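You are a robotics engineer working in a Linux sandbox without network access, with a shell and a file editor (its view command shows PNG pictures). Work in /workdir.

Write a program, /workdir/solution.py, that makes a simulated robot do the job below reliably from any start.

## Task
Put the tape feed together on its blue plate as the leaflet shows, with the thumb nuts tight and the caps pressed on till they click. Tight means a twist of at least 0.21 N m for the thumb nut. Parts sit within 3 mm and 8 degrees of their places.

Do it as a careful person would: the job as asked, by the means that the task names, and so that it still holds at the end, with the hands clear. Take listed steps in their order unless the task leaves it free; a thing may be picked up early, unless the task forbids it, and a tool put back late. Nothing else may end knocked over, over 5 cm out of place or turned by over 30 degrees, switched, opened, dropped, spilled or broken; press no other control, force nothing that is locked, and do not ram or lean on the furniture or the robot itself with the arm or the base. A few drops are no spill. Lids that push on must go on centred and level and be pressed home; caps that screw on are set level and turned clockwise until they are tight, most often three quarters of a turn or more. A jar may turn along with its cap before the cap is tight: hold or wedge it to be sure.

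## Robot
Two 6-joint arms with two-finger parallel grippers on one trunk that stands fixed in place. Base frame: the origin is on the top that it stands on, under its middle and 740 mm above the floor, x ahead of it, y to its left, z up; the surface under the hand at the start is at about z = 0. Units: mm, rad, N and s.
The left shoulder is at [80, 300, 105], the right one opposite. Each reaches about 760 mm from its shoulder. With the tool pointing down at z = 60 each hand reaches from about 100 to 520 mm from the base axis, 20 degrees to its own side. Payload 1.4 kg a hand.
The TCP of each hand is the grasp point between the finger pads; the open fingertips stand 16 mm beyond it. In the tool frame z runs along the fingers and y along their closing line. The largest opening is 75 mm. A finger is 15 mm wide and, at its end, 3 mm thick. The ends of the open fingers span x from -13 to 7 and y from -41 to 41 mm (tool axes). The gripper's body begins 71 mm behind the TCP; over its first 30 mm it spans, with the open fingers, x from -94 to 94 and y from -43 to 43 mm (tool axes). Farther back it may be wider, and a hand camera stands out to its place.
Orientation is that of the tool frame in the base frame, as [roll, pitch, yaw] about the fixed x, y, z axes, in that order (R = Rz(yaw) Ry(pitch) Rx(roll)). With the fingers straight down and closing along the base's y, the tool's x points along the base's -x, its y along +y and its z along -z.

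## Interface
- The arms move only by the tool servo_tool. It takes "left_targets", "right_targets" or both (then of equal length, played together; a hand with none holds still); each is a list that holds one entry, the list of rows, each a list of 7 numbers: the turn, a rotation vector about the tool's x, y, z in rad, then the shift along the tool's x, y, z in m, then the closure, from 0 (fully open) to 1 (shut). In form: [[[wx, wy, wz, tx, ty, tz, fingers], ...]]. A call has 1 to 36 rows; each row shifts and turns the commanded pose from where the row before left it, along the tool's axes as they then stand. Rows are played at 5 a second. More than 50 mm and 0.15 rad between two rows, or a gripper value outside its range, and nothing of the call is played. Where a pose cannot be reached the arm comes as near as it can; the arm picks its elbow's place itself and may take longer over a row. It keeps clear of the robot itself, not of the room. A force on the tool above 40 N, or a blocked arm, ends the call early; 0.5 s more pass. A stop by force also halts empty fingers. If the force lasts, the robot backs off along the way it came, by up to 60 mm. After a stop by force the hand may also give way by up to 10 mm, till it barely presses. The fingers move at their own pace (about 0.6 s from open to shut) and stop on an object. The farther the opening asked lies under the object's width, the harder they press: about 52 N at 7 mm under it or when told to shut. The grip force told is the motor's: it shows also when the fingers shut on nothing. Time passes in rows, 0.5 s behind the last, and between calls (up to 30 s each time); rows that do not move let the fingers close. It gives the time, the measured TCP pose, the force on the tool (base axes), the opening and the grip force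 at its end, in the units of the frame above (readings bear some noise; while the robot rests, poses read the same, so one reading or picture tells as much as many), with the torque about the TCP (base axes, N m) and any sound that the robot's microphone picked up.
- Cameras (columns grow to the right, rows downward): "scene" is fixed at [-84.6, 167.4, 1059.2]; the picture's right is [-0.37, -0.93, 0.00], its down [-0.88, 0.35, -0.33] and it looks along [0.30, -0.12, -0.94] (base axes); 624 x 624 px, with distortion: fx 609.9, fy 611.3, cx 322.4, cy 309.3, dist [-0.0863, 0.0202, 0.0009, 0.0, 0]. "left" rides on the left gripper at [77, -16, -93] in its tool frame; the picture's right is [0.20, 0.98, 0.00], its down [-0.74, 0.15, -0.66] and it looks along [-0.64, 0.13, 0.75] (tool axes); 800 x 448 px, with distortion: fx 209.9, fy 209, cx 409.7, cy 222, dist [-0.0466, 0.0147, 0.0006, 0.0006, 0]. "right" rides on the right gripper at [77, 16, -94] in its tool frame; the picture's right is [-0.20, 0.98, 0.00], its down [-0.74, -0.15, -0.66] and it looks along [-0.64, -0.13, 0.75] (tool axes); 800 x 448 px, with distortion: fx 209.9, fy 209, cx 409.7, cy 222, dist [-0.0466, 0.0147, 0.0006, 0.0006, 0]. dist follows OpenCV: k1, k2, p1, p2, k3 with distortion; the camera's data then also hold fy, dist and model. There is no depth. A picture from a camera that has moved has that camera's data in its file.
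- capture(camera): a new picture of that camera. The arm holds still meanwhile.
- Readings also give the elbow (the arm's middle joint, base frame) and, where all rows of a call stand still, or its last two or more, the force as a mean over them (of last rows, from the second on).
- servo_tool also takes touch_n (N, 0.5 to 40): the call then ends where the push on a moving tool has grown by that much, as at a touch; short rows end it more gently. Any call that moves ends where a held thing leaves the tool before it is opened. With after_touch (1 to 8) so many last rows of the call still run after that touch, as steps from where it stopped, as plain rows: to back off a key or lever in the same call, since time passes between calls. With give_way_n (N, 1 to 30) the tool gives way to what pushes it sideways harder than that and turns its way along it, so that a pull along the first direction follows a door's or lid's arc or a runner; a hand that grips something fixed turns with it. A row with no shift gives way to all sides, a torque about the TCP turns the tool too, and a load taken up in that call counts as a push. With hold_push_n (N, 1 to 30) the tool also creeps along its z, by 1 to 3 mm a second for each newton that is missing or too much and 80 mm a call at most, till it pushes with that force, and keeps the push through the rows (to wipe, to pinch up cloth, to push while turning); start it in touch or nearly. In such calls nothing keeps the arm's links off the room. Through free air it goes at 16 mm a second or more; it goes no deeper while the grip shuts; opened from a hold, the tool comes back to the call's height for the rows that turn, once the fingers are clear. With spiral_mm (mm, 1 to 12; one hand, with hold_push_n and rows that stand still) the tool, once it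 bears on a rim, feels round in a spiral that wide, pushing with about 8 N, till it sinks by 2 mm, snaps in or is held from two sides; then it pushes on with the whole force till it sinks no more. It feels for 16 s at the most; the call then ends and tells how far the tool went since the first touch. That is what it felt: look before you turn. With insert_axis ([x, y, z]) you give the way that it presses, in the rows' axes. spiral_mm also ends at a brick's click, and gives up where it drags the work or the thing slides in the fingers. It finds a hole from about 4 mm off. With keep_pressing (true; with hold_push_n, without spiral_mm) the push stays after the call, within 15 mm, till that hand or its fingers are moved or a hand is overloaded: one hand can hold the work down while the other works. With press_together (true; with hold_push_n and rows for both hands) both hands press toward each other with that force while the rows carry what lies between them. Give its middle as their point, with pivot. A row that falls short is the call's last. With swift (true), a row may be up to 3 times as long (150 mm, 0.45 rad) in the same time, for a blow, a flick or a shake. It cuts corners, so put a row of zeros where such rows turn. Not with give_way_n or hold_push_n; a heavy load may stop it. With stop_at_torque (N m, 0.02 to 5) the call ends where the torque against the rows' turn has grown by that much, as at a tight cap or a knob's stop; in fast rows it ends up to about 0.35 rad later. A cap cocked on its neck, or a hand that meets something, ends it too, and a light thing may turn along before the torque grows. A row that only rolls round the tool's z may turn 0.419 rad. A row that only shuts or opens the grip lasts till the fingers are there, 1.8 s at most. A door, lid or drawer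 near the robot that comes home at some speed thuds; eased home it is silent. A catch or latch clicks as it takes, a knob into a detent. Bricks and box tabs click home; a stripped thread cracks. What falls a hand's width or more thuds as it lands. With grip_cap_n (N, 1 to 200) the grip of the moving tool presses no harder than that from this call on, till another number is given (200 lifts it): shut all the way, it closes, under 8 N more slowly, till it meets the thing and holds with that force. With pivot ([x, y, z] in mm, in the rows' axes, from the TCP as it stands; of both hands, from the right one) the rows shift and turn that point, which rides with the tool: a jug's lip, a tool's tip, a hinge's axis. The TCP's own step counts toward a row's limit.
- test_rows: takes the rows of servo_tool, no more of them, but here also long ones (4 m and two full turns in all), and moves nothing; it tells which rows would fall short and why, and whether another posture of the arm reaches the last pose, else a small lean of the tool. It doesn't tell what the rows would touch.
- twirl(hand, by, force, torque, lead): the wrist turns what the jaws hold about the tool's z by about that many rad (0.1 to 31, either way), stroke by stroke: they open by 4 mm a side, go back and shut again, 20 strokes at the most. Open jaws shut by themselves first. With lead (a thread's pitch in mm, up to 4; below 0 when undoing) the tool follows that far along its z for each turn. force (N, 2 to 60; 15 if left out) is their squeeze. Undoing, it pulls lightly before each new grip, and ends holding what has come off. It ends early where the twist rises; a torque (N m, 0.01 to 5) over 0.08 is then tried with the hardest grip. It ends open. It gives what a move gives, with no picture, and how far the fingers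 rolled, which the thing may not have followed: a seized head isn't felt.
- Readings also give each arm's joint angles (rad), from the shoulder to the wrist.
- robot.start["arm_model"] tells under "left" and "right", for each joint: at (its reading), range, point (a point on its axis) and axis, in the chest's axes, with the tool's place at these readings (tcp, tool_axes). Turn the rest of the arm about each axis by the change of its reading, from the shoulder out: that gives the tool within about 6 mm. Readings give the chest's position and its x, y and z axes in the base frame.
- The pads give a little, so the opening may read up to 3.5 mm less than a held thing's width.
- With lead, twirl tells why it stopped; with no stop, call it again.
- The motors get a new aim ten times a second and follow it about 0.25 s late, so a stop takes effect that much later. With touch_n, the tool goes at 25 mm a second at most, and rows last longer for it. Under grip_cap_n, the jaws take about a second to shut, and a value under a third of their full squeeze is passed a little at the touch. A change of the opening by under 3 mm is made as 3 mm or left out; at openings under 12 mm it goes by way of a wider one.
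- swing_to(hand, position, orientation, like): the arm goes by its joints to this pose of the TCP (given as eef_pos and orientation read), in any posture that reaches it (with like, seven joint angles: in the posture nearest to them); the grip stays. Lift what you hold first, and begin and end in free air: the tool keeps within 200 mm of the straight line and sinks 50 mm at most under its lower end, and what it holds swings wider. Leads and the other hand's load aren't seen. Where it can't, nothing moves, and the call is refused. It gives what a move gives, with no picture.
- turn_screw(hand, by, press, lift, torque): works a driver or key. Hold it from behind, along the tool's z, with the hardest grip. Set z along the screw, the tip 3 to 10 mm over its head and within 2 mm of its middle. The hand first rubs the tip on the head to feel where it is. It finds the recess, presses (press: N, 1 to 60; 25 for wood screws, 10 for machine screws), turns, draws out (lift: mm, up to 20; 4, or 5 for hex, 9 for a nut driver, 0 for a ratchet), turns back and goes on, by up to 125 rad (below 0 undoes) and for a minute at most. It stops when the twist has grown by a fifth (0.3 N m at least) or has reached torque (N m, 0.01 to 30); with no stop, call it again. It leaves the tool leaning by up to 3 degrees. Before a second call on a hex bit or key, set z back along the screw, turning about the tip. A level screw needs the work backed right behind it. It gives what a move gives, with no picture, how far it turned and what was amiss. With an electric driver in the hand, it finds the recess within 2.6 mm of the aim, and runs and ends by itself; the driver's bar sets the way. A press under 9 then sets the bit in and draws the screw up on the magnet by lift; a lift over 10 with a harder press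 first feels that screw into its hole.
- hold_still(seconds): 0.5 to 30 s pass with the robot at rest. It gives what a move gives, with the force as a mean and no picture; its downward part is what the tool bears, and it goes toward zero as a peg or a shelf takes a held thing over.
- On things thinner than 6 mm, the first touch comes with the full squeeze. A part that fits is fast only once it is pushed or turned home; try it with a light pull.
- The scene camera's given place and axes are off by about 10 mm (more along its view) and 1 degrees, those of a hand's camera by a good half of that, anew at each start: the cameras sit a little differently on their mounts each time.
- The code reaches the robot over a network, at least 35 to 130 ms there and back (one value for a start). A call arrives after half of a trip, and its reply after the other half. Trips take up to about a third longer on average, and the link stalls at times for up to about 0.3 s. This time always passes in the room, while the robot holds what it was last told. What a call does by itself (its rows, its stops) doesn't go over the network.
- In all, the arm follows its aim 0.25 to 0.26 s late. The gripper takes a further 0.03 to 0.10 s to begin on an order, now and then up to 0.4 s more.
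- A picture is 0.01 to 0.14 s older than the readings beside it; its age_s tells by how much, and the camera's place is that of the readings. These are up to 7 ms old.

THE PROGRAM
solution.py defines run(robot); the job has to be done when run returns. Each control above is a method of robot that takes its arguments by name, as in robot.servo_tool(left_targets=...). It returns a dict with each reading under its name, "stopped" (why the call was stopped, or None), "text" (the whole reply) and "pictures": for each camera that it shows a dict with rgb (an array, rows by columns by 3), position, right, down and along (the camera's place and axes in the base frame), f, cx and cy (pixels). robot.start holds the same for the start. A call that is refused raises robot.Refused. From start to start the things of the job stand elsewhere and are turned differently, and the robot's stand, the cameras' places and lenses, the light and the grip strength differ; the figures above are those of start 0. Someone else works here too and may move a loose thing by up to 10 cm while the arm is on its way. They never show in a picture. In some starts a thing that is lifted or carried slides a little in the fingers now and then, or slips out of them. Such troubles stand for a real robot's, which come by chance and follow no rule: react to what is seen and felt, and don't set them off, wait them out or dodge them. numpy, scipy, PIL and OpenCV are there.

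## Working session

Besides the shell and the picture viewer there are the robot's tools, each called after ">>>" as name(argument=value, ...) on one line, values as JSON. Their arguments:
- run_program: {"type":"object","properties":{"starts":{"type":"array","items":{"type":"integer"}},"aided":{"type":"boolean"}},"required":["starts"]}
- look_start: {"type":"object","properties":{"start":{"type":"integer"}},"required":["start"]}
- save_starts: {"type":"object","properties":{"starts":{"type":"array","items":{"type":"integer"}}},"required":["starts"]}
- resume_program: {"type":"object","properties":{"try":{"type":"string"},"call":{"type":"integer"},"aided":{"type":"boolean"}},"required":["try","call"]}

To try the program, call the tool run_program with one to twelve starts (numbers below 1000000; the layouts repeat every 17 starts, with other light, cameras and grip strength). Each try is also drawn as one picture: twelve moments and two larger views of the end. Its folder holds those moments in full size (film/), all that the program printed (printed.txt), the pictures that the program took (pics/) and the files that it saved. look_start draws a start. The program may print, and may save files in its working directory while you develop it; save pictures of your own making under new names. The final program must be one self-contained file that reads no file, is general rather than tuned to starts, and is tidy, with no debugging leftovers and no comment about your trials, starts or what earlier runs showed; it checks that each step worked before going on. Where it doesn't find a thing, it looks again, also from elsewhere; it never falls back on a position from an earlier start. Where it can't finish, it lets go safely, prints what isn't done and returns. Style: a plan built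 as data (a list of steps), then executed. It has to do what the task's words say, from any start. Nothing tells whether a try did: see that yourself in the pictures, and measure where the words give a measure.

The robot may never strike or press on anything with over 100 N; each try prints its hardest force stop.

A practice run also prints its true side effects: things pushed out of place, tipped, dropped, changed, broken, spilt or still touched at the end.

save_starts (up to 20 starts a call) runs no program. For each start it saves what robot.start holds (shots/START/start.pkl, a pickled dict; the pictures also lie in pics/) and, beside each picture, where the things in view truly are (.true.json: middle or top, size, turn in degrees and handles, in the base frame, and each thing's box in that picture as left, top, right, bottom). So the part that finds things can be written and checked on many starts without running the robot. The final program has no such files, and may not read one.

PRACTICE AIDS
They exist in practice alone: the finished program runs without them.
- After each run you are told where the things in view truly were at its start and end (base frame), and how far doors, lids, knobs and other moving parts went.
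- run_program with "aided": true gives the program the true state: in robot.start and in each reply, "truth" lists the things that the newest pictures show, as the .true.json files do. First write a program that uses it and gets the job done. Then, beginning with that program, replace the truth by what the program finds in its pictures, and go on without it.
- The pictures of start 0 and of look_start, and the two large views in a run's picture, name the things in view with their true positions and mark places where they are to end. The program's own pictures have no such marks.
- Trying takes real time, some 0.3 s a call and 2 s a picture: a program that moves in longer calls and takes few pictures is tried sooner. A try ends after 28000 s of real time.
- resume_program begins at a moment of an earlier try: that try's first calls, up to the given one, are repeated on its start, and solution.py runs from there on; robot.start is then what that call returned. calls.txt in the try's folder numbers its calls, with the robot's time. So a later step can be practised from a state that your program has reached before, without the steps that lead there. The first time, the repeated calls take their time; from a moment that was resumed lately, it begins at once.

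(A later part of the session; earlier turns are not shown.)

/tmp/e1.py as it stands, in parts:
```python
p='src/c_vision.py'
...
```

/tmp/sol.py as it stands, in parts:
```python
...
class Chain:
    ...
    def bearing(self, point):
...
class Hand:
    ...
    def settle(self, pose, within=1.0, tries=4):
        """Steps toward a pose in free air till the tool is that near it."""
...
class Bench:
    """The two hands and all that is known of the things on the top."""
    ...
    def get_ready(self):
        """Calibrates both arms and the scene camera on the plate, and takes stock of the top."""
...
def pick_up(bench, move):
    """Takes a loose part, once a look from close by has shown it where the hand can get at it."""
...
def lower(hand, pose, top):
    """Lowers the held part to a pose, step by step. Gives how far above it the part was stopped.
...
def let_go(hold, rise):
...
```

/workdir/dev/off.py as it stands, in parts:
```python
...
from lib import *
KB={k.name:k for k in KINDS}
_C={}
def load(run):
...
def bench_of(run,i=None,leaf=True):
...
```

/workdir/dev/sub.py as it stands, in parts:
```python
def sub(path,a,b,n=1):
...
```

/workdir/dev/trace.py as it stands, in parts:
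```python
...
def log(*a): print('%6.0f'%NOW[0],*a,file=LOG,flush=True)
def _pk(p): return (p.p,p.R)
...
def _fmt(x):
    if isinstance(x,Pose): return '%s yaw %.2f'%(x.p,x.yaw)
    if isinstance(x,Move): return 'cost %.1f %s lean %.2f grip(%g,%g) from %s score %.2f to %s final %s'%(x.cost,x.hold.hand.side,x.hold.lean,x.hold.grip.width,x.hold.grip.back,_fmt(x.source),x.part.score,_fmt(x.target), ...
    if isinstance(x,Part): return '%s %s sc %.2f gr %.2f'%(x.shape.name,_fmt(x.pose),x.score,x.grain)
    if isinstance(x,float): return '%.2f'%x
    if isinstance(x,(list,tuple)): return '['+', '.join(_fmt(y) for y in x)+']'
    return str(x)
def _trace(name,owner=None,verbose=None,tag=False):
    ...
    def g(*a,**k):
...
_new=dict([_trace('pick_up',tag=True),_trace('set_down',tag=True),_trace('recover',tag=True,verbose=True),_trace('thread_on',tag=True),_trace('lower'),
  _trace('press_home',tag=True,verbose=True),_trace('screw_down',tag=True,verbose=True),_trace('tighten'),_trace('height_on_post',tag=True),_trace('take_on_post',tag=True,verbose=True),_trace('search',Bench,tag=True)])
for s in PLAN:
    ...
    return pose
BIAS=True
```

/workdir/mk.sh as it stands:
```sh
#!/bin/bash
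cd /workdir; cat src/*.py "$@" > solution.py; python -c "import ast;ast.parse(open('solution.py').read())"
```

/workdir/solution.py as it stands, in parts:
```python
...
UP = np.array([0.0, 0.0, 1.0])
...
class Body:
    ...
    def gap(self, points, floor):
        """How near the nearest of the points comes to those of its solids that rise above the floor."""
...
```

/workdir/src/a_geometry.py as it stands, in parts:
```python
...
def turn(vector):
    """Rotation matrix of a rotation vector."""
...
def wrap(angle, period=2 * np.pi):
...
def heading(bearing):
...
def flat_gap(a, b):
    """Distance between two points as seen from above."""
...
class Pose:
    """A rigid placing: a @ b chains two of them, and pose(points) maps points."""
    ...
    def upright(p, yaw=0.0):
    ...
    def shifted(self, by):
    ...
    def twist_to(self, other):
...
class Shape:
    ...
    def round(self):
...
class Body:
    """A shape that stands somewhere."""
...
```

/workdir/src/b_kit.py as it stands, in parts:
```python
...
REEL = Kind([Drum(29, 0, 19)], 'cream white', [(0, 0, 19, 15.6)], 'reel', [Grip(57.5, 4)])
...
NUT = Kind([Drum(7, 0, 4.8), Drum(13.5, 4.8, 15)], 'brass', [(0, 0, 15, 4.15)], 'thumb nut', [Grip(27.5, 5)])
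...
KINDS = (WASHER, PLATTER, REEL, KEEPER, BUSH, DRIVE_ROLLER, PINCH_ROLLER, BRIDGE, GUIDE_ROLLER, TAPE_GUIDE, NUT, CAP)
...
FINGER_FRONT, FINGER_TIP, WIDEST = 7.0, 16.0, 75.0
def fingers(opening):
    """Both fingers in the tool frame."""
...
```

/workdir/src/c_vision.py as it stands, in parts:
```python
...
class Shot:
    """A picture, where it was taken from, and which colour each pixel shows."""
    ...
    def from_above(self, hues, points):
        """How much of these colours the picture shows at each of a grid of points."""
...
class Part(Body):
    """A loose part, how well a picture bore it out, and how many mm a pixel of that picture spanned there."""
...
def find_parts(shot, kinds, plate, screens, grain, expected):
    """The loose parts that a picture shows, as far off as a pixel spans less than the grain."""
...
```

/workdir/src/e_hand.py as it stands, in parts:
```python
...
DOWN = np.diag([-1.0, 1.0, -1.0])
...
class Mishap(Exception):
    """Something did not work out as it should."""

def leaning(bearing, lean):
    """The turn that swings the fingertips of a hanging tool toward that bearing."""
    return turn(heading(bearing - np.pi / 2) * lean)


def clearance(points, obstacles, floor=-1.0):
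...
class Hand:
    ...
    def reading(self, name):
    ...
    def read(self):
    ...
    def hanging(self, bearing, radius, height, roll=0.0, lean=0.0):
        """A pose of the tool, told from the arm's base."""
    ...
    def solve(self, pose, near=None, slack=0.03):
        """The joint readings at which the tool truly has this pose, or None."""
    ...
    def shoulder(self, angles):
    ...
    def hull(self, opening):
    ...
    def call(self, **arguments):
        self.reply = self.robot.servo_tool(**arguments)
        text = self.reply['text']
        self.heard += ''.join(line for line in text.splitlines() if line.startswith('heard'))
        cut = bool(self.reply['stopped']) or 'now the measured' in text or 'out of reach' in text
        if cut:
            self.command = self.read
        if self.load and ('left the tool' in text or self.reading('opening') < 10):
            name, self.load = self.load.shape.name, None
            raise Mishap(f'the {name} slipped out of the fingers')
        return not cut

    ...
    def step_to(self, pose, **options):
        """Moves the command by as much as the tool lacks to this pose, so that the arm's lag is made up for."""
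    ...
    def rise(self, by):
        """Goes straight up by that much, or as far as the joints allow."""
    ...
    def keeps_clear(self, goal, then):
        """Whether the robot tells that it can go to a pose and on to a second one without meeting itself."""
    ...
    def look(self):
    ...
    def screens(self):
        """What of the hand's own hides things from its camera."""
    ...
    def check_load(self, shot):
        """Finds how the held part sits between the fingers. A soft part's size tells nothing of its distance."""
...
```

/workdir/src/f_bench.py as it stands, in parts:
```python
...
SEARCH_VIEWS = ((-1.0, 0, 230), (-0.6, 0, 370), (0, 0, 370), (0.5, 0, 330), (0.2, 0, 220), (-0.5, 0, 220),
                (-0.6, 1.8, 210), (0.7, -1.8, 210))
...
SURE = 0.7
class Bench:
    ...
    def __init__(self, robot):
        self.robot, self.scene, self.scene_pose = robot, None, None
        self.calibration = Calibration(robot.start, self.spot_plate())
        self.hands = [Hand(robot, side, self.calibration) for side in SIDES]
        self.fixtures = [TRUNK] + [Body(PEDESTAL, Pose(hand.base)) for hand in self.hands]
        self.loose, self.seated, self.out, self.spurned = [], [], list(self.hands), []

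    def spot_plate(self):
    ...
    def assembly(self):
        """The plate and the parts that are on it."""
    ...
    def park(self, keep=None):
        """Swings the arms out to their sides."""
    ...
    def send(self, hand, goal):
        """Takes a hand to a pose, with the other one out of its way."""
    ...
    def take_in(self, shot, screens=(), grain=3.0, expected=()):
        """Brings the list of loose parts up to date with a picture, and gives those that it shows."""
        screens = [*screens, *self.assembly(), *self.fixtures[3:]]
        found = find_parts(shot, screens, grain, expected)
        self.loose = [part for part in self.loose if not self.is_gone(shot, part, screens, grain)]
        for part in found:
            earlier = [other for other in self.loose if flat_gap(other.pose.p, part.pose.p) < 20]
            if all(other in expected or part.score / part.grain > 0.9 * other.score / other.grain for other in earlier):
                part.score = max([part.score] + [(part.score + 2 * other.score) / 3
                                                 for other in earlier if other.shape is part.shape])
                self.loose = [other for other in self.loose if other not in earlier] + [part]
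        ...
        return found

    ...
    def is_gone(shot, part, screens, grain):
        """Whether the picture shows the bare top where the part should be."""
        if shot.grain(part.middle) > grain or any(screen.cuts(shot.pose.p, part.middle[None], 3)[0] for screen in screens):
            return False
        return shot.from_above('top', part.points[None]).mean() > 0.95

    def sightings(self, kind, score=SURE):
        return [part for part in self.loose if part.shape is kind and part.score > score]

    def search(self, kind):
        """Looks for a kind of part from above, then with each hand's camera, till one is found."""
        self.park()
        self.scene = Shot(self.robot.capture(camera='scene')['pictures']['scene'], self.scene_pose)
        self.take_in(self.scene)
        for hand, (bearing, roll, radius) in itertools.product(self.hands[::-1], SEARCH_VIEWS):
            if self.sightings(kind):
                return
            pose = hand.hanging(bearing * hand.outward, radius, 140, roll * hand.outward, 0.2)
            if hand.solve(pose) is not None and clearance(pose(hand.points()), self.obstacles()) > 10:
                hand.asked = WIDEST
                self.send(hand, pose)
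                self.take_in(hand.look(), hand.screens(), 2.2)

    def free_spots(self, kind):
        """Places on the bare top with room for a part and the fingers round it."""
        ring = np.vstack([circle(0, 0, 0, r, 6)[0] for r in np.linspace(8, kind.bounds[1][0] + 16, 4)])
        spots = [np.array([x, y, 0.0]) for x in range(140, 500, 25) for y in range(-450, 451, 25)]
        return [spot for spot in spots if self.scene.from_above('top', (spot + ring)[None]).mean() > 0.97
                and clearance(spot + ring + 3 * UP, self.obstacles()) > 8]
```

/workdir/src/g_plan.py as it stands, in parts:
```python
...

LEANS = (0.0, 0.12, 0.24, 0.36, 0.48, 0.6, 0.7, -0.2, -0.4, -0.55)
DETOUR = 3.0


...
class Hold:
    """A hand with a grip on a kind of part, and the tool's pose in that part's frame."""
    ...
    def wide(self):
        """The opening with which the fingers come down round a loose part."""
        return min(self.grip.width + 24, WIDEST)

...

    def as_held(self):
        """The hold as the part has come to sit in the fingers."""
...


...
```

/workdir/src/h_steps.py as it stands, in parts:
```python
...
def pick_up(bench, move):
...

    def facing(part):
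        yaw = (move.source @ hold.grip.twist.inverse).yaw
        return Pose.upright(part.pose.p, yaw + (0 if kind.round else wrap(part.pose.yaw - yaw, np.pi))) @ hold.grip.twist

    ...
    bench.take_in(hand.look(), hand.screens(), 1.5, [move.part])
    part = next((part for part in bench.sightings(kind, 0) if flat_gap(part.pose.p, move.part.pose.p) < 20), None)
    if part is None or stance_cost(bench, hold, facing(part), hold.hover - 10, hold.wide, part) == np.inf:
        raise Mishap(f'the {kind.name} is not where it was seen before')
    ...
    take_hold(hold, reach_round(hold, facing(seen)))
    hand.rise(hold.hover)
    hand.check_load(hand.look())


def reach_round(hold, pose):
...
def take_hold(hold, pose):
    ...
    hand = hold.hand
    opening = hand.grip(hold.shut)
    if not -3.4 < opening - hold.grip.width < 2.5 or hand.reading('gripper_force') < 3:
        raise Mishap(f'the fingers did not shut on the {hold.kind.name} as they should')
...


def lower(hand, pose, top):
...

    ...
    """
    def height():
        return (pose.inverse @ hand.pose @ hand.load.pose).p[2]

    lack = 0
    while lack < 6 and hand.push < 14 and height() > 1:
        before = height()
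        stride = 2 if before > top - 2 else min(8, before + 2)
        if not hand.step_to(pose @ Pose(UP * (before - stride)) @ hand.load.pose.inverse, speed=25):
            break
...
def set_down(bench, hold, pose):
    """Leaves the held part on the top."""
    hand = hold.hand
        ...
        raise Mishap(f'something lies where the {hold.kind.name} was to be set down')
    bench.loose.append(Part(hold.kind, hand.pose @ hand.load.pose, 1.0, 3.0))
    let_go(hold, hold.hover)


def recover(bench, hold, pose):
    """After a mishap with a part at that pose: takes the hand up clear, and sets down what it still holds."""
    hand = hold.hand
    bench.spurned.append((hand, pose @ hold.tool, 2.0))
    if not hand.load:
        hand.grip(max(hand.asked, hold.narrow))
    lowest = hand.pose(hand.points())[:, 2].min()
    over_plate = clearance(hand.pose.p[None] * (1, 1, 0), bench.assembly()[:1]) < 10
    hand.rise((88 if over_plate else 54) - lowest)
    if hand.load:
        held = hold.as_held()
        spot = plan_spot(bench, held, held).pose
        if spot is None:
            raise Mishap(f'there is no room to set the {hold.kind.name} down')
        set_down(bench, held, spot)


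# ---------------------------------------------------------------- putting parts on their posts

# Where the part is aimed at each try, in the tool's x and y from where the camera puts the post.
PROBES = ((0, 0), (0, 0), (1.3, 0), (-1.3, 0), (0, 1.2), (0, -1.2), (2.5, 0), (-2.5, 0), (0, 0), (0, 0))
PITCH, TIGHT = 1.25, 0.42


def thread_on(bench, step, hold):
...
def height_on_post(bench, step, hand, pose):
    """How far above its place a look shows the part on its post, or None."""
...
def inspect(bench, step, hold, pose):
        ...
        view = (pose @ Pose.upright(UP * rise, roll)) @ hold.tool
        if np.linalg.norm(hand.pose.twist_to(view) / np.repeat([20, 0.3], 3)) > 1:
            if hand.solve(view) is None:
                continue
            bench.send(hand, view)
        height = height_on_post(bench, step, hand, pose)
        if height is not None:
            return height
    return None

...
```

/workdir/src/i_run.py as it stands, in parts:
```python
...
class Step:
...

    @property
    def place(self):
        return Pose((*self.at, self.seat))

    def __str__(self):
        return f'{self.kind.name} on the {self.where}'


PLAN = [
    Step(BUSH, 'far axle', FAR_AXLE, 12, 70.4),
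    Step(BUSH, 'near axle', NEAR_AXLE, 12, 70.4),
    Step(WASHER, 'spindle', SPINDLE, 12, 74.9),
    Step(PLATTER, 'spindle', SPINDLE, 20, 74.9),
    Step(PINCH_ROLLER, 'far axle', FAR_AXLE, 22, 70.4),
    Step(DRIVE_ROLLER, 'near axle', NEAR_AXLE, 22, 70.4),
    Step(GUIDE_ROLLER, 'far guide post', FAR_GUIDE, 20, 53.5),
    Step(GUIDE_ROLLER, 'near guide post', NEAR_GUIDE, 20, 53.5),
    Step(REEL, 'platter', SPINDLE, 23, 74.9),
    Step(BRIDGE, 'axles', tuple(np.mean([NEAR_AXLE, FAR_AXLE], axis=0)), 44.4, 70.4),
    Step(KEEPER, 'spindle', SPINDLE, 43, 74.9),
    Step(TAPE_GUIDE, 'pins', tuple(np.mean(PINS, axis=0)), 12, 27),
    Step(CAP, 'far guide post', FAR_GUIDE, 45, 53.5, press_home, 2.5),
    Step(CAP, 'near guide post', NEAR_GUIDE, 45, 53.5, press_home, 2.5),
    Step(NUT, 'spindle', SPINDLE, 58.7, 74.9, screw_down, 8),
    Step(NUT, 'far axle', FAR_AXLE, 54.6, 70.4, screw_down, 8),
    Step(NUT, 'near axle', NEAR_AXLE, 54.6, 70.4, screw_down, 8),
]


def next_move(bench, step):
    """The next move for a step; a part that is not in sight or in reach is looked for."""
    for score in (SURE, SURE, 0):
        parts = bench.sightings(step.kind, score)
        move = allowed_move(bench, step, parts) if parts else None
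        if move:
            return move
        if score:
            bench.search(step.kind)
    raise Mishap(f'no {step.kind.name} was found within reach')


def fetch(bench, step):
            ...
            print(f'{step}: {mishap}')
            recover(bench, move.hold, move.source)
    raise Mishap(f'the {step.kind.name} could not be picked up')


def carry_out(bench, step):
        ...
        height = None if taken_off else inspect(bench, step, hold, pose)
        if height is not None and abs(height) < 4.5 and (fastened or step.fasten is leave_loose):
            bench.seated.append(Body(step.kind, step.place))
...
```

View /workdir/v/a.png

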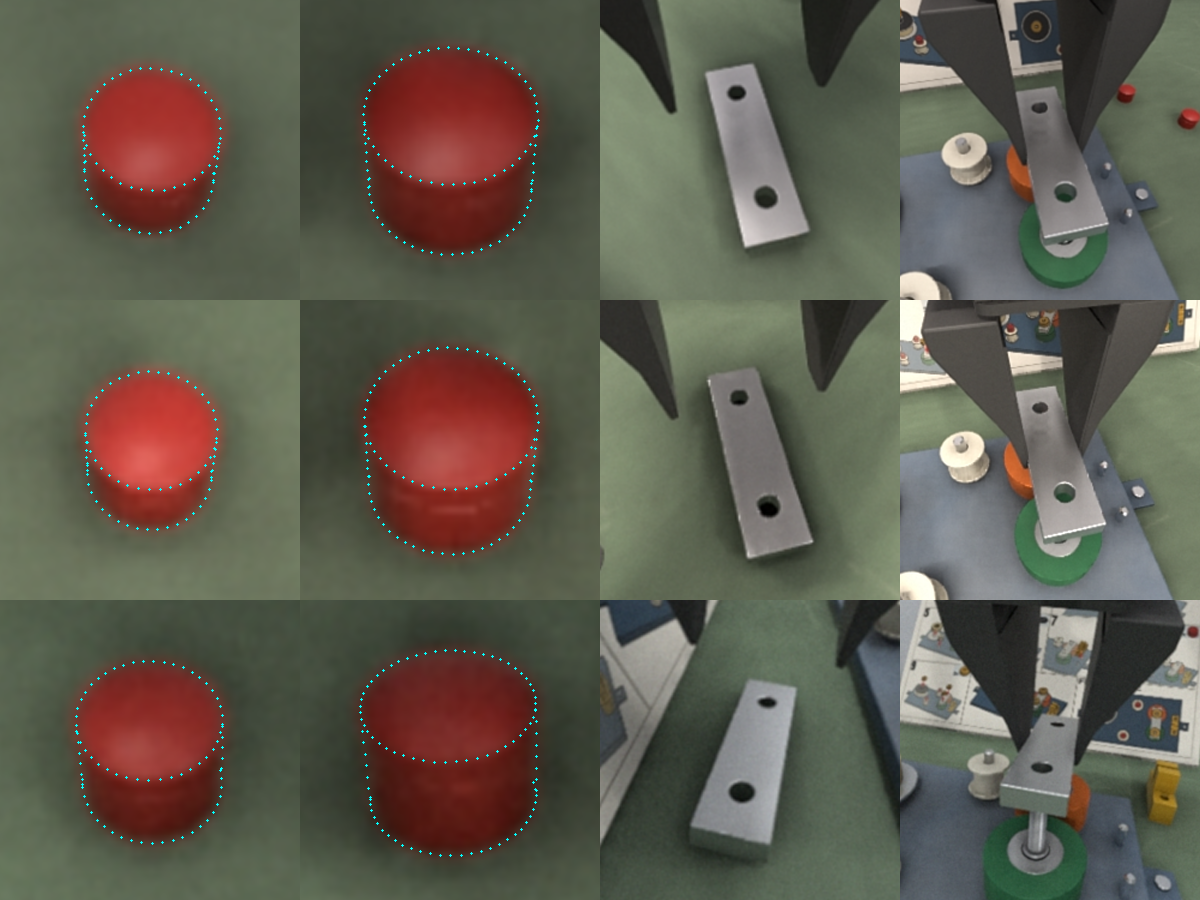

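```bash
cd /workdir; python - <<'E'
import sys,re; sys.path.insert(0,'dev')
from sub import sub
# ---- bench
B='src/f_bench.py'
sub(B,'''        self.loose, self.seated, self.out, self.spurned = [], [], list(self.hands), []
''','''        self.kinds, self.loose, self.seated = list(KINDS), [], []
        self.out, self.spurned = list(self.hands), []
''')
sub(B,'found = find_parts(shot, screens, grain, expected)','found = find_parts(shot, self.kinds, self.assembly()[0], screens, grain, expected)')
sub(B,'if flat_gap(other.pose.p, part.pose.p) < 20]\n            if all(other in expected','if flat_gap(other.middle, part.middle) < 17]\n            if all(other in expected')
sub(B,'''shows the bare top where the part should be."""''','''shows the bare top or plate where the part should be."""''')
sub(B,"shot.from_above('top', part.points[None])","shot.from_above('top blue', part.points[None])")
s=open(B).read()
a=s.index('    def sightings('); b=s.index('    def free_spots(')
s=s[:a]+'''    def sightings(self, kind, score=SURE):
        """The loose parts of a kind; those that lie on their side if none stands upright."""
        seen = [part for part in self.loose if kind in (part.shape, part.shape.upright) and part.score > score]
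        return [part for part in seen if part.shape is kind] or seen

    def survey(self, kind):
        """Looks over the top from above for a part of this kind, which may have tipped over."""
        if kind.on_its_side not in self.kinds:
            self.kinds.append(kind.on_its_side)
        self.park()
        self.scene = Shot(self.robot.capture(camera='scene')['pictures']['scene'], self.scene_pose)
        self.take_in(self.scene)

    def search(self, kind):
        """Looks for a kind of part from above, then with each hand's camera, till one is found."""
        self.survey(kind)
        views = [(hand, hand.hanging(bearing * hand.outward, radius, 140, roll * hand.outward, 0.2))
                 for hand in self.hands[::-1] for bearing, roll, radius in SEARCH_VIEWS]
        for hand, pose in views:
            if self.sightings(kind):
                return
            if hand.solve(pose) is not None and clearance(pose(hand.points()), self.obstacles()) > 10:
                with suppress(Mishap):
                    hand.asked = WIDEST
                    self.send(hand, pose)
                    self.take_in(hand.look(), hand.screens(), 2.2)

'''+s[b:]
open(B,'w').write(s)
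# ---- plan
P='src/g_plan.py'
sub(P,'''DETOUR = 3.0
''','''# A part on its side is taken with one of these leans and left with the other; from there it drops upright.
RIGHTING = (-0.57, 0.7)
DETOUR = 3.0
''')
sub(P,'min(self.grip.width + 24, WIDEST)','min(self.grip.width + self.grip.spare, WIDEST)')
sub(P,'0.7, -0.2, -0.4, -0.55)','0.7, -0.2, -0.4, -0.57)')
s=open(P).read()
a=s.index('    def as_held(')
s=s[:a]+'''    @property
    def raised(self):
        """The pose in which this hold leaves a part that lay on its side to drop upright, or None."""
        if not self.kind.upright or abs(self.tool.R[0, 2] + np.sin(-RIGHTING[0] if self.grip.yaw == 0 else RIGHTING[1])) > 0.01:
            return None
        R = turn([0, RIGHTING[0] - RIGHTING[1], 0])
        return Pose(-UP * (self.kind.points @ R[2]).min(), R)

    def as_held(self):
        """The hold as the part has come to sit in the fingers."""
        return replace(self, tool=self.hand.load.pose.inverse)


def holds(hands, kind, grips):
    """All the ways to hold a part by these grips, with the tool leaning about its closing line."""
    for hand, grip, lean in itertools.product(hands, grips, LEANS):
        R = turn(UP * grip.yaw) @ leaning(0, lean) @ DOWN
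        tips = UP * (grip.tips + FINGER_FRONT * abs(np.sin(lean))) - grip.back * heading(grip.yaw)
        yield Hold(hand, kind, grip, Pose(tips - R @ (0.5, 0, FINGER_TIP), R))


@dataclass
class Stance:
    """A part's pose, turned as suits the hand that takes or leaves it there, and how awkward that is."""
    cost: float = np.inf
    pose: Pose = None


def stance_cost(bench, hold, pose, rise, opening, but=None):
    """How awkward it is to bring the hand straight down by the rise, to the part at this pose."""
    hand, tool = hold.hand, pose @ hold.tool
    top = hand.solve(tool.shifted(UP * rise))
    bottom = None if top is None else hand.solve(tool, top)
    if bottom is None:
        return np.inf
    swept = np.vstack([tool(hand.hull(opening)) + UP * up for up in np.linspace(0, rise, 4)])
    room = min(clearance(swept, bench.obstacles(but), floor=pose.p[2] + hold.grip.tips),
               hand.shoulder(bottom).gap(swept, 0) + 7)
    slack = min(hand.slack(top), hand.slack(bottom))
    grudge = sum(cost for other, failed, cost in bench.spurned
                 if other is hand and np.linalg.norm(tool.twist_to(failed) / np.repeat([20, 0.15], 3)) < 1)
    return 15 * max(0.12 - slack, 0) + 0.03 * max(14 - room, 0) ** 2 + grudge if room > 2.5 else np.inf


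def best_stance(bench, hold, spot, rise, opening, twist=Pose(), but=None, any_way=False):
    """The handiest of the ways that a part at this spot may be taken to face, with the twist on top."""
    ahead, best = hold.hand.chain.bearing(spot.p) - hold.tool.yaw, Stance()
    if hold.kind.round or any_way:
        rolls = np.arange(-7, 8) * 0.27
    else:
        rolls = wrap(spot.yaw + np.arange(0, 2 * np.pi, hold.kind.period) - ahead)
    for roll in sorted(rolls, key=abs):
        cost = 0.5 * abs(roll) + 1.5 * hold.lean + 2 * abs(hold.grip.skew) + 4 * abs(hold.grip.slant)
        if cost > best.cost:
            break
        pose = Pose.upright(spot.p, ahead + roll) @ twist
        best = min(best, Stance(cost + stance_cost(bench, hold, pose, rise, opening, but), pose), key=lambda s: s.cost)
    return best


def at_loose_part(bench, hold, part):
    return best_stance(bench, hold, part.pose, hold.hover, hold.wide, hold.grip.twist, part)


def at_free_spot(bench, hold, spot):
    return best_stance(bench, hold, spot, hold.hover, hold.wide)


def at_post(bench, hold, step):
    """Where the part is to end. A nut needs room to be turned, too."""
    stance = best_stance(bench, hold, bench.calibration.plate @ step.place, step.entry - step.seat + 16, hold.narrow)
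    if step.kind is NUT and stance.pose:
        low, high = stroke_range(bench, hold, stance.pose)
        stance.cost += max(3.6 - (high - low), 0) ** 2 + 15 * max(hold.lean - 0.24, 0)
    return stance


def at_righting(bench, hold):
    """Where a part that lay on its side is stood up."""
    spots = handy_spots(bench, hold.kind, [hold])[:12] if hold.raised else []
    return min((best_stance(bench, hold, Pose(spot), hold.hover, hold.wide, hold.raised, any_way=True) for spot in spots),
               key=lambda stance: stance.cost, default=Stance())


def stroke_range(bench, hold, pose):
    """How far each way the hand can turn round a nut that sits at this pose."""
    points, obstacles, ends = hold.hand.hull(hold.grip.width + 18), bench.obstacles(), []

    def is_free(angle):
        tool = Pose.upright(pose.p, pose.yaw + angle) @ hold.tool
        return (all(hold.hand.solve(tool.shifted(UP * up), slack=0.06) is not None for up in (0, 10))
                and clearance(tool(points), obstacles, floor=pose.p[2] + hold.grip.tips) > 4)

    for way in (-1, 1):
        ends.append(way * 0.2 * sum(1 for _ in itertools.takewhile(is_free, way * 0.2 * np.arange(1, 20))))
    return ends


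def handy_spots(bench, kind, some_holds):
    """The free spots on the top, those first that suit all these holds."""
    return sorted(bench.free_spots(kind),
                  key=lambda spot: sum(abs(flat_gap(spot, hold.hand.base) - 300) for hold in some_holds))


def plan_spot(bench, first, second):
    """A place on the top where a part can be left from one hold and taken with another."""
    best, kind = Stance(), first.kind
    for count, spot in enumerate(handy_spots(bench, kind, [first, second])[:40]):
        for yaw in [0] if kind.round else np.arange(0, kind.period, np.pi / 6):
            leave, take = (at_free_spot(bench, hold, Pose.upright(spot, yaw)) for hold in (first, second))
            if leave.cost + take.cost < best.cost:
                best = Stance(leave.cost + take.cost, leave.pose)
        if count >= 5 and best.cost < 3:
            break
    return best


@dataclass
class Move:
    """A loose part, how to take it, and where to leave it: on its post, or on the top to be taken anew."""
    cost: float
    part: Part
    hold: Hold
    source: Pose
    target: Pose
    final: bool


def plan_move(bench, step, parts):
    """The easiest way to bring one of these parts nearer to its post, or None."""
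    kind = parts[0].shape
    gives = {hold: at_righting(bench, hold) if kind.upright else at_post(bench, hold, step)
             for hold in holds(bench.hands, kind, kind.grips)}
    takes = [(at_loose_part(bench, hold, part), hold, part) for part in parts for hold in gives]
    moves = [Move(take.cost + gives[hold].cost + 0.3 * (hold.hand not in bench.out) + 2 * (1 - part.score),
                  part, hold, take.pose, gives[hold].pose, not kind.upright) for take, hold, part in takes]
    if min(take.cost for take, _, _ in takes) > DETOUR:
        takes += [(at_loose_part(bench, hold, part), hold, part)
                  for part in parts for hold in holds(bench.hands, kind, kind.makeshifts)]
    take, first, part = min(takes, key=lambda entry: entry[0].cost)
    second = min(gives, key=lambda hold: gives[hold].cost)
    detour = take.cost + gives[second].cost + DETOUR
    if detour + 1 < min(move.cost for move in moves):
        spot = plan_spot(bench, first, second)
        moves.append(Move(detour + spot.cost, part, first, take.pose, spot.pose, False))
    return min((move for move in moves if move.cost < np.inf), key=lambda move: move.cost, default=None)


def allowed_move(bench, step, parts):
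    """The easiest move with which the arm keeps clear of the robot itself, or None."""
    for _ in range(20):
        move = plan_move(bench, step, parts)
        if move is None:
            break
        hand, tool = move.hold.hand, move.source @ move.hold.tool
        bench.park(keep=hand)
        hand.asked = move.hold.wide
        if hand.keeps_clear(tool.shifted(UP * move.hold.hover), tool):
            return move
        bench.spurned.append((hand, tool, np.inf))
    return None


'''
open(P,'w').write(s)
# ---- steps
S='src/h_steps.py'
sub(S,"wrap(part.pose.yaw - yaw, np.pi)","wrap(part.pose.yaw - yaw, kind.period)")
sub(S,'''    part = next((part for part in bench.sightings(kind, 0) if flat_gap(part.pose.p, move.part.pose.p) < 20), None)
''','''    part = next((part for part in bench.loose if part.shape is kind and flat_gap(part.pose.p, move.part.pose.p) < 20), None)
''')
sub(S,'''    hand.rise(hold.hover)
    hand.check_load(hand.look())
''','''    hand.rise(hold.hover)
    if move.final:
        hand.check_load(hand.look())
''')
sub(S,'''    if not -3.4 < opening - hold.grip.width < 2.5 or hand.reading('gripper_force') < 3:''','''    play = 8 if hold.kind.upright or hold.grip.slant else 0
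    if not -3.4 - play < opening - hold.grip.width < 2.5 + play or hand.reading('gripper_force') < 3:''')
sub(S,'''    def height():
        return (pose.inverse @ hand.pose @ hand.load.pose).p[2]

    lack = 0
''','''    axis, lack = pose.R[:, 2] if pose.tilt < 0.1 else UP, 0

    def height():
        return axis @ (hand.pose(hand.load.pose.p) - pose.p)

''')
sub(S,"hand.step_to(pose @ Pose(UP * (before - stride)) @ hand.load.pose.inverse, speed=25)","hand.step_to(pose.shifted(axis * (before - stride)) @ hand.load.pose.inverse, speed=25)")
sub(S,'''    """Leaves the held part on the top."""''','''    """Leaves the held part on the top. One that lay on its side and is left raised drops upright."""''')
sub(S,'''    bench.loose.append(Part(hold.kind, hand.pose @ hand.load.pose, 1.0, 3.0))
''','''    if pose.tilt < 0.1:
        bench.loose.append(Part(hold.kind, pose, 1.0, 3.0))
    else:
        spot = Pose.upright(pose.p * (1, 1, 0), pose.yaw - hold.kind.upright.grips[-1].yaw)
        bench.loose.append(Part(hold.kind.upright, spot, 1.0, 3.0))
''')
s=open(S).read()
a=s.index('def recover('); b=s.index('# ---------------------------------------------------------------- putting parts')
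s=s[:a]+'''def recover(bench, hold, pose):
    """After a mishap with a part at that pose: takes the hand up clear, and sets down what it still holds."""
    hand = hold.hand
    bench.spurned.append((hand, pose @ hold.tool, 2.0))
    for _ in range(4):
        with suppress(Mishap):
            if not hand.load:
                hand.grip(max(hand.asked, hold.narrow))
            over_plate = clearance(hand.pose.p[None] * (1, 1, 0), bench.assembly()[:1]) < 10
            hand.rise((88 if over_plate else 54) - hand.pose(hand.points())[:, 2].min())
            if not hand.load:
                return
            held = hold.as_held()
            spot = plan_spot(bench, held, held).pose
            if spot is None:
                break
            bench.spurned.append((hand, spot @ held.tool, 2.0))
            set_down(bench, held, spot)
            bench.spurned.pop()
            return
    raise Mishap(f'the {hold.kind.name} could not be set down')


'''+s[b:]
open(S,'w').write(s)
sub(S,'''        if np.linalg.norm(hand.pose.twist_to(view) / np.repeat([20, 0.3], 3)) > 1:
            if hand.solve(view) is None:
                continue
            bench.send(hand, view)
        height = height_on_post(bench, step, hand, pose)
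        if height is not None:
            return height
''','''        with suppress(Mishap):
            if np.linalg.norm(hand.pose.twist_to(view) / np.repeat([20, 0.3], 3)) > 1:
                bench.send(hand, view)
            height = height_on_post(bench, step, hand, pose)
            if height is not None:
                return height
''')
R='src/i_run.py'
sub(R,'''            recover(bench, move.hold, move.source)
''','''            recover(bench, move.hold, move.source)
            if move.part not in bench.loose and not bench.sightings(step.kind):
                bench.survey(step.kind)
''')
sub(R,'''        if height is not None and abs(height)''','''        if height is None and not taken_off:
            bench.survey(step.kind)
        if height is not None and abs(height)''')
sub(R,'''            if move.part not in bench.loose and not bench.sightings(step.kind):
''','''            if isinstance(mishap, Slip):
''')
sub('src/e_hand.py','''def leaning(''','''class Slip(Mishap):
    """A part has fallen out of the fingers."""


def leaning(''')
sub('src/e_hand.py',"raise Mishap(f'the {name} slipped out","raise Slip(f'the {name} slipped out")
sub('dev/trace.py',"_trace('search',Bench,tag=True)])","_trace('search',Bench,tag=True),_trace('survey',Bench)])")
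sub('dev/trace.py',"'cost %.1f %s lean %.2f grip(%g,%g) from","'cost %.1f %s lean %.2f grip(%g,%g%s) from")
sub('dev/trace.py',"x.hold.grip.back,_fmt(x.source)","x.hold.grip.back,',slant'*bool(x.hold.grip.slant)+',skew'*bool(x.hold.grip.skew)+',tight'*(x.hold.grip.spare<20)+',LYING'*bool(x.hold.kind.upright),_fmt(x.source)")
sub('dev/trace.py',"BIAS=True","BIAS=False")
sub('dev/off.py',"KB={k.name:k for k in KINDS}","KB={k.name:k for j in KINDS for k in (j,j.on_its_side)}")
sub('dev/sv.py',"KB={k.name:k for k in KINDS}","KB={k.name:k for j in KINDS for k in (j,j.on_its_side)}")
E
cat > dev/t31.py <<'E'
# offline planner over all layouts, from stored runs (calibration, leaflet) and the parts seen at the first step
from off import *
import off
pick={}
for d in sorted(glob.glob('runs/02[0-9]_*/shots.pkl')+glob.glob('runs/016*/shots.pkl')): pick[int(d.split('start')[1].split('/')[0])%17]=d.split('/')[1]
for k in map(int,sys.argv[1:]) if sys.argv[1:] else sorted(pick):
    run=pick[k]; L=load(run); i=[j for j,x in enumerate(L) if x['tag']!='cal'][0]
    try: b=bench_of(run,i)
    except Exception as e: print(k,run,e); continue
    off._C.clear(); t0=time.time(); out=[]
    for step in PLAN:
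        for n in range(3):
            parts=b.sightings(step.kind,.5); m=plan_move(b,step,parts) if parts else None
            if m is None: out.append('%s %s'%('NOPLAN' if parts else 'unseen',step.kind.name)+str([p.pose.p[:2].round().tolist() for p in parts])); break
            b.loose.remove(m.part); b.out=[m.hold.hand]; g=m.hold.grip
            if m.cost>3 or not m.final: out.append('%s%s%s %s c%.1f l%.2f g%d%s'%('' if m.final else 'RELAY ',step.kind.name,m.part.pose.p[:2].round().astype(int).tolist(),m.hold.hand.side[0],m.cost,m.hold.lean,g.width,'b'*bool(g.back)+'k'*bool(g.skew)+'s'*bool(g.slant)+'t'*(g.spare<20)))
            if m.final: break
            b.loose.append(Part(step.kind,m.target,1,1))
        b.seated.append(Body(step.kind,step.place))
    print(k,'%.0fs'%(time.time()-t0),'; '.join(out),flush=True)
E
(python dev/t31.py 1 2 4 5 6 7 8 > /tmp/a.txt 2>&1 &  python dev/t31.py 9 10 11 12 13 14 15 16 > /tmp/b.txt 2>&1; wait); cat /tmp/a.txt /tmp/b.txt
```

```text
1 16s 
2 14s unseen brake washer[]; unseen platter[]
4 18s RELAY thumb nut[112, 227] l c4.1 l0.20 g27
5 17s RELAY bridge[543, -257] r c7.5 l0.40 g26bk; tape guide[99, -4] r c3.5 l0.20 g56
6 16s thumb nut[258, 184] r c3.0 l0.36 g27
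7 16s 
8 16s 
9 16s 
10 17s RELAY tape guide[637, -197] r c9.4 l0.60 g18bks
11 17s RELAY tape guide[599, -351] r c7.1 l0.40 g18
12 18s bridge[421, 22] l c4.3 l0.12 g26; tape guide[244, -405] r c3.1 l0.36 g56; RELAY thumb nut[137, 306] l c5.8 l0.57 g27
13 16s tape guide[216, -288] r c3.1 l0.36 g56; RELAY thumb nut[520, 53] l c4.4 l0.36 g27
14 21s RELAY cap[603, -435] r c7.1 l0.60 g17st; thumb nut[501, -28] r c3.1 l0.36 g27
15 15s tape guide[104, -49] r c3.0 l0.36 g56
16 15s 
```

```bash
cd /workdir; cat > dev/e7.py <<'E'

# experiment: lay parts on their sides, then find and right them
def lay_down(bench,kind):
    part=min(bench.sightings(kind),key=lambda p:abs(p.pose.p[0]-300)); grip=kind.grips[-1]; best=None
    for hold in holds(bench.hands,kind,[grip]):
        if min(abs(hold.lean-0.7),abs(hold.lean-0.57))>0.01: continue
        R=turn(heading(grip.yaw+np.pi/2)*(1.27 if hold.lean>0.65 else -1.27)); tw=Pose(-UP*(kind.points@R[2]).min(),R)
        take=at_loose_part(bench,hold,part)
        if take.cost==np.inf: continue
        give=min((best_stance(bench,hold,Pose(s),hold.hover,hold.wide,tw,any_way=True) for s in handy_spots(bench,REEL,[hold])[:12]),key=lambda s:s.cost)
        if best is None or take.cost+give.cost<best.cost: best=Move(take.cost+give.cost,part,hold,take.pose,give.pose,False)
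    log('lay',_fmt(best)); hold=best.hold; hand=hold.hand
    pick_up(bench,best); pose=best.target
    bench.send(hand, pose.shifted(UP*hold.hover)@hand.load.pose.inverse); hand.settle(pose.shifted(UP*12)@hand.load.pose.inverse,2.5)
    lower(hand,pose,4); let_go(hold,hold.hover); TAG[0]+=':laid'; hand.look(); TAG[0]=TAG[0][:-5]
def _run(robot):
    bench=Bench(robot); bench.get_ready()
    for n in (11,6,12,14,0,4):
        step=PLAN[n]; kind=step.kind; TAG[0]=str(n); log('STEP',n,step)
        try:
            lay_down(bench,kind); hidden=bench.sightings(kind); bench.survey(kind)
            SHOTS.append(dict(SHOTS[-1],pic=robot.capture(camera='scene')['pictures']['scene'],cam=_pk(bench.scene_pose),tag='%d:scene'%n,loose=[(b.shape.name,*_pk(b.pose),b.score) for b in bench.loose]))
            for _ in range(5):
                parts=[p for p in bench.loose if kind in (p.shape,p.shape.upright) and all(flat_gap(p.pose.p,h.pose.p)>20 for h in hidden)]
                log('parts',_fmt(parts))
                if not parts: break
                move=allowed_move(bench,step,parts[:1])
                try:
                    pick_up(bench,move)
                    if move.final:
                        held=move.hold.as_held(); set_down(bench,held,plan_spot(bench,held,held).pose); break
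                    set_down(bench,move.hold,move.target)
                except Mishap as m: recover(bench,move.hold,move.source)
        except Exception: log(traceback.format_exc())
    bench.park()
E
./mk.sh dev/trace.py dev/e7.py
```

```text
(no output)
```

>>> run_program(starts=[7,3])

```text
start 7: the program ran to its end; ended at 517 s after 358 calls; force stops 0; side effects: none; picture: runs/025_start7/film.png
truly, at the start (base frame, mm): brake washer middle [199.0, 203.0, 4.0], turned 107.0 degrees; reel platter middle [197.0, 330.0, 12.0], turned 50.0 degrees; small tape reel middle [489.0, 149.0, 10.0], turned 84.0 degrees; keeper disc middle [433.0, 291.0, 8.0], turned 88.0 degrees; roller bush middle [241.0, 118.0, 5.0], turned -8.0 degrees; roller bush middle [292.0, -246.0, 5.0], turned -106.0 degrees; drive roller middle [215.0, 36.0, 11.0], turned -90.0 degrees; pinch roller middle [252.0, -89.0, 11.0], turned 134.0 degrees; roller bridge middle [423.0, -203.0, 5.0], turned -37.0 degrees; guide roller middle [480.0, -23.0, 12.0], turned -84.0 degrees; guide roller middle [440.0, -360.0, 12.0], turned 154.0 degrees; tape guide middle [145.0, -158.0, 20.0], turned -13.0 degrees; thumb nut middle [340.0, 344.0, 8.0], turned 110.0 degrees; thumb nut middle [174.0, -79.0, 8.0], turned -3.0 degrees; thumb nut middle [143.0, 46.0, 8.0], turned -131.0 degrees; post cap middle [358.0, -220.0, 8.0], turned 111.0 degrees
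truly, at the end (base frame, mm): brake washer middle [199.0, 203.0, 4.0], turned 107.0 degrees; reel platter middle [197.0, 330.0, 12.0], turned 50.0 degrees; small tape reel middle [489.0, 149.0, 10.0], turned 84.0 degrees; keeper disc middle [433.0, 291.0, 8.0], turned 88.0 degrees; roller bush middle [241.0, 118.0, 5.0], turned -8.0 degrees; roller bush middle [252.0, -404.0, 5.0], turned -100.0 degrees; drive roller middle [215.0, 36.0, 11.0], turned -90.0 degrees; pinch roller middle [347.0, -376.0, 11.0], turned -83.0 degrees; roller bridge middle [423.0, -203.0, 5.0], turned -37.0 degrees; guide roller middle [480.0, -23.0, 12.0], turned -84.0 degrees; guide roller middle [323.0, -152.0, 12.0], turned -167.0 degrees; tape guide middle [145.0, -158.0, 20.0], turned -13.0 degrees; thumb nut middle [340.0, 344.0, 8.0], turned 110.0 degrees; thumb nut middle [174.0, -79.0, 8.0], turned -3.0 degrees; thumb nut middle [143.0, 46.0, 8.0], turned -131.0 degrees; post cap middle [379.0, -310.0, 9.0], turned 12.0 degrees

start 3: the program ran to its end; ended at 624 s after 441 calls; force stops 0; side effects: none; picture: runs/025_start3/film.png
truly, at the start (base frame, mm): brake washer middle [465.0, 323.0, 4.0], turned 92.0 degrees; reel platter middle [340.0, 235.0, 12.0], turned -90.0 degrees; small tape reel middle [486.0, 73.0, 10.0], turned -11.0 degrees; keeper disc middle [203.0, 241.0, 8.0], turned 171.0 degrees; roller bush middle [276.0, -360.0, 5.0], turned 36.0 degrees; roller bush middle [364.0, -182.0, 5.0], turned 89.0 degrees; drive roller middle [198.0, -25.0, 11.0], turned -7.0 degrees; pinch roller middle [455.0, -312.0, 11.0], turned 171.0 degrees; roller bridge middle [448.0, -147.0, 5.0], turned 91.0 degrees; guide roller middle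 [190.0, 38.0, 12.0], turned -103.0 degrees; guide roller middle [242.0, -252.0, 12.0], turned -162.0 degrees; tape guide middle [203.0, -112.0, 20.0], turned 45.0 degrees; thumb nut middle [459.0, -87.0, 8.0], turned -133.0 degrees; thumb nut middle [494.0, 262.0, 8.0], turned 110.0 degrees; thumb nut middle [469.0, 180.0, 8.0], turned -76.0 degrees; post cap middle [361.0, -249.0, 8.0], turned 53.0 degrees
truly, at the end (base frame, mm): brake washer middle [465.0, 323.0, 4.0], turned 92.0 degrees; reel platter middle [340.0, 235.0, 12.0], turned -90.0 degrees; small tape reel middle [486.0, 73.0, 10.0], turned -11.0 degrees; keeper disc middle [203.0, 241.0, 8.0], turned 171.0 degrees; roller bush middle [371.0, -262.0, 5.0], turned 49.0 degrees; roller bush middle [364.0, -182.0, 5.0], turned 89.0 degrees; drive roller middle [198.0, -25.0, 11.0], turned -7.0 degrees; pinch roller middle [396.0, -337.0, 11.0], turned -2.0 degrees; roller bridge middle [448.0, -147.0, 5.0], turned 91.0 degrees; guide roller middle [190.0, 38.0, 12.0], turned -103.0 degrees; guide roller middle [323.0, -438.0, 12.0], turned 134.0 degrees; tape guide middle [203.0, -112.0, 20.0], turned 45.0 degrees; thumb nut middle [459.0, -87.0, 8.0], turned -133.0 degrees; thumb nut middle [494.0, 262.0, 8.0], turned 110.0 degrees; thumb nut middle [239.0, 85.0, 8.0], turned 146.0 degrees; post cap middle [361.0, 310.0, 9.0], turned 91.0 degrees
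```

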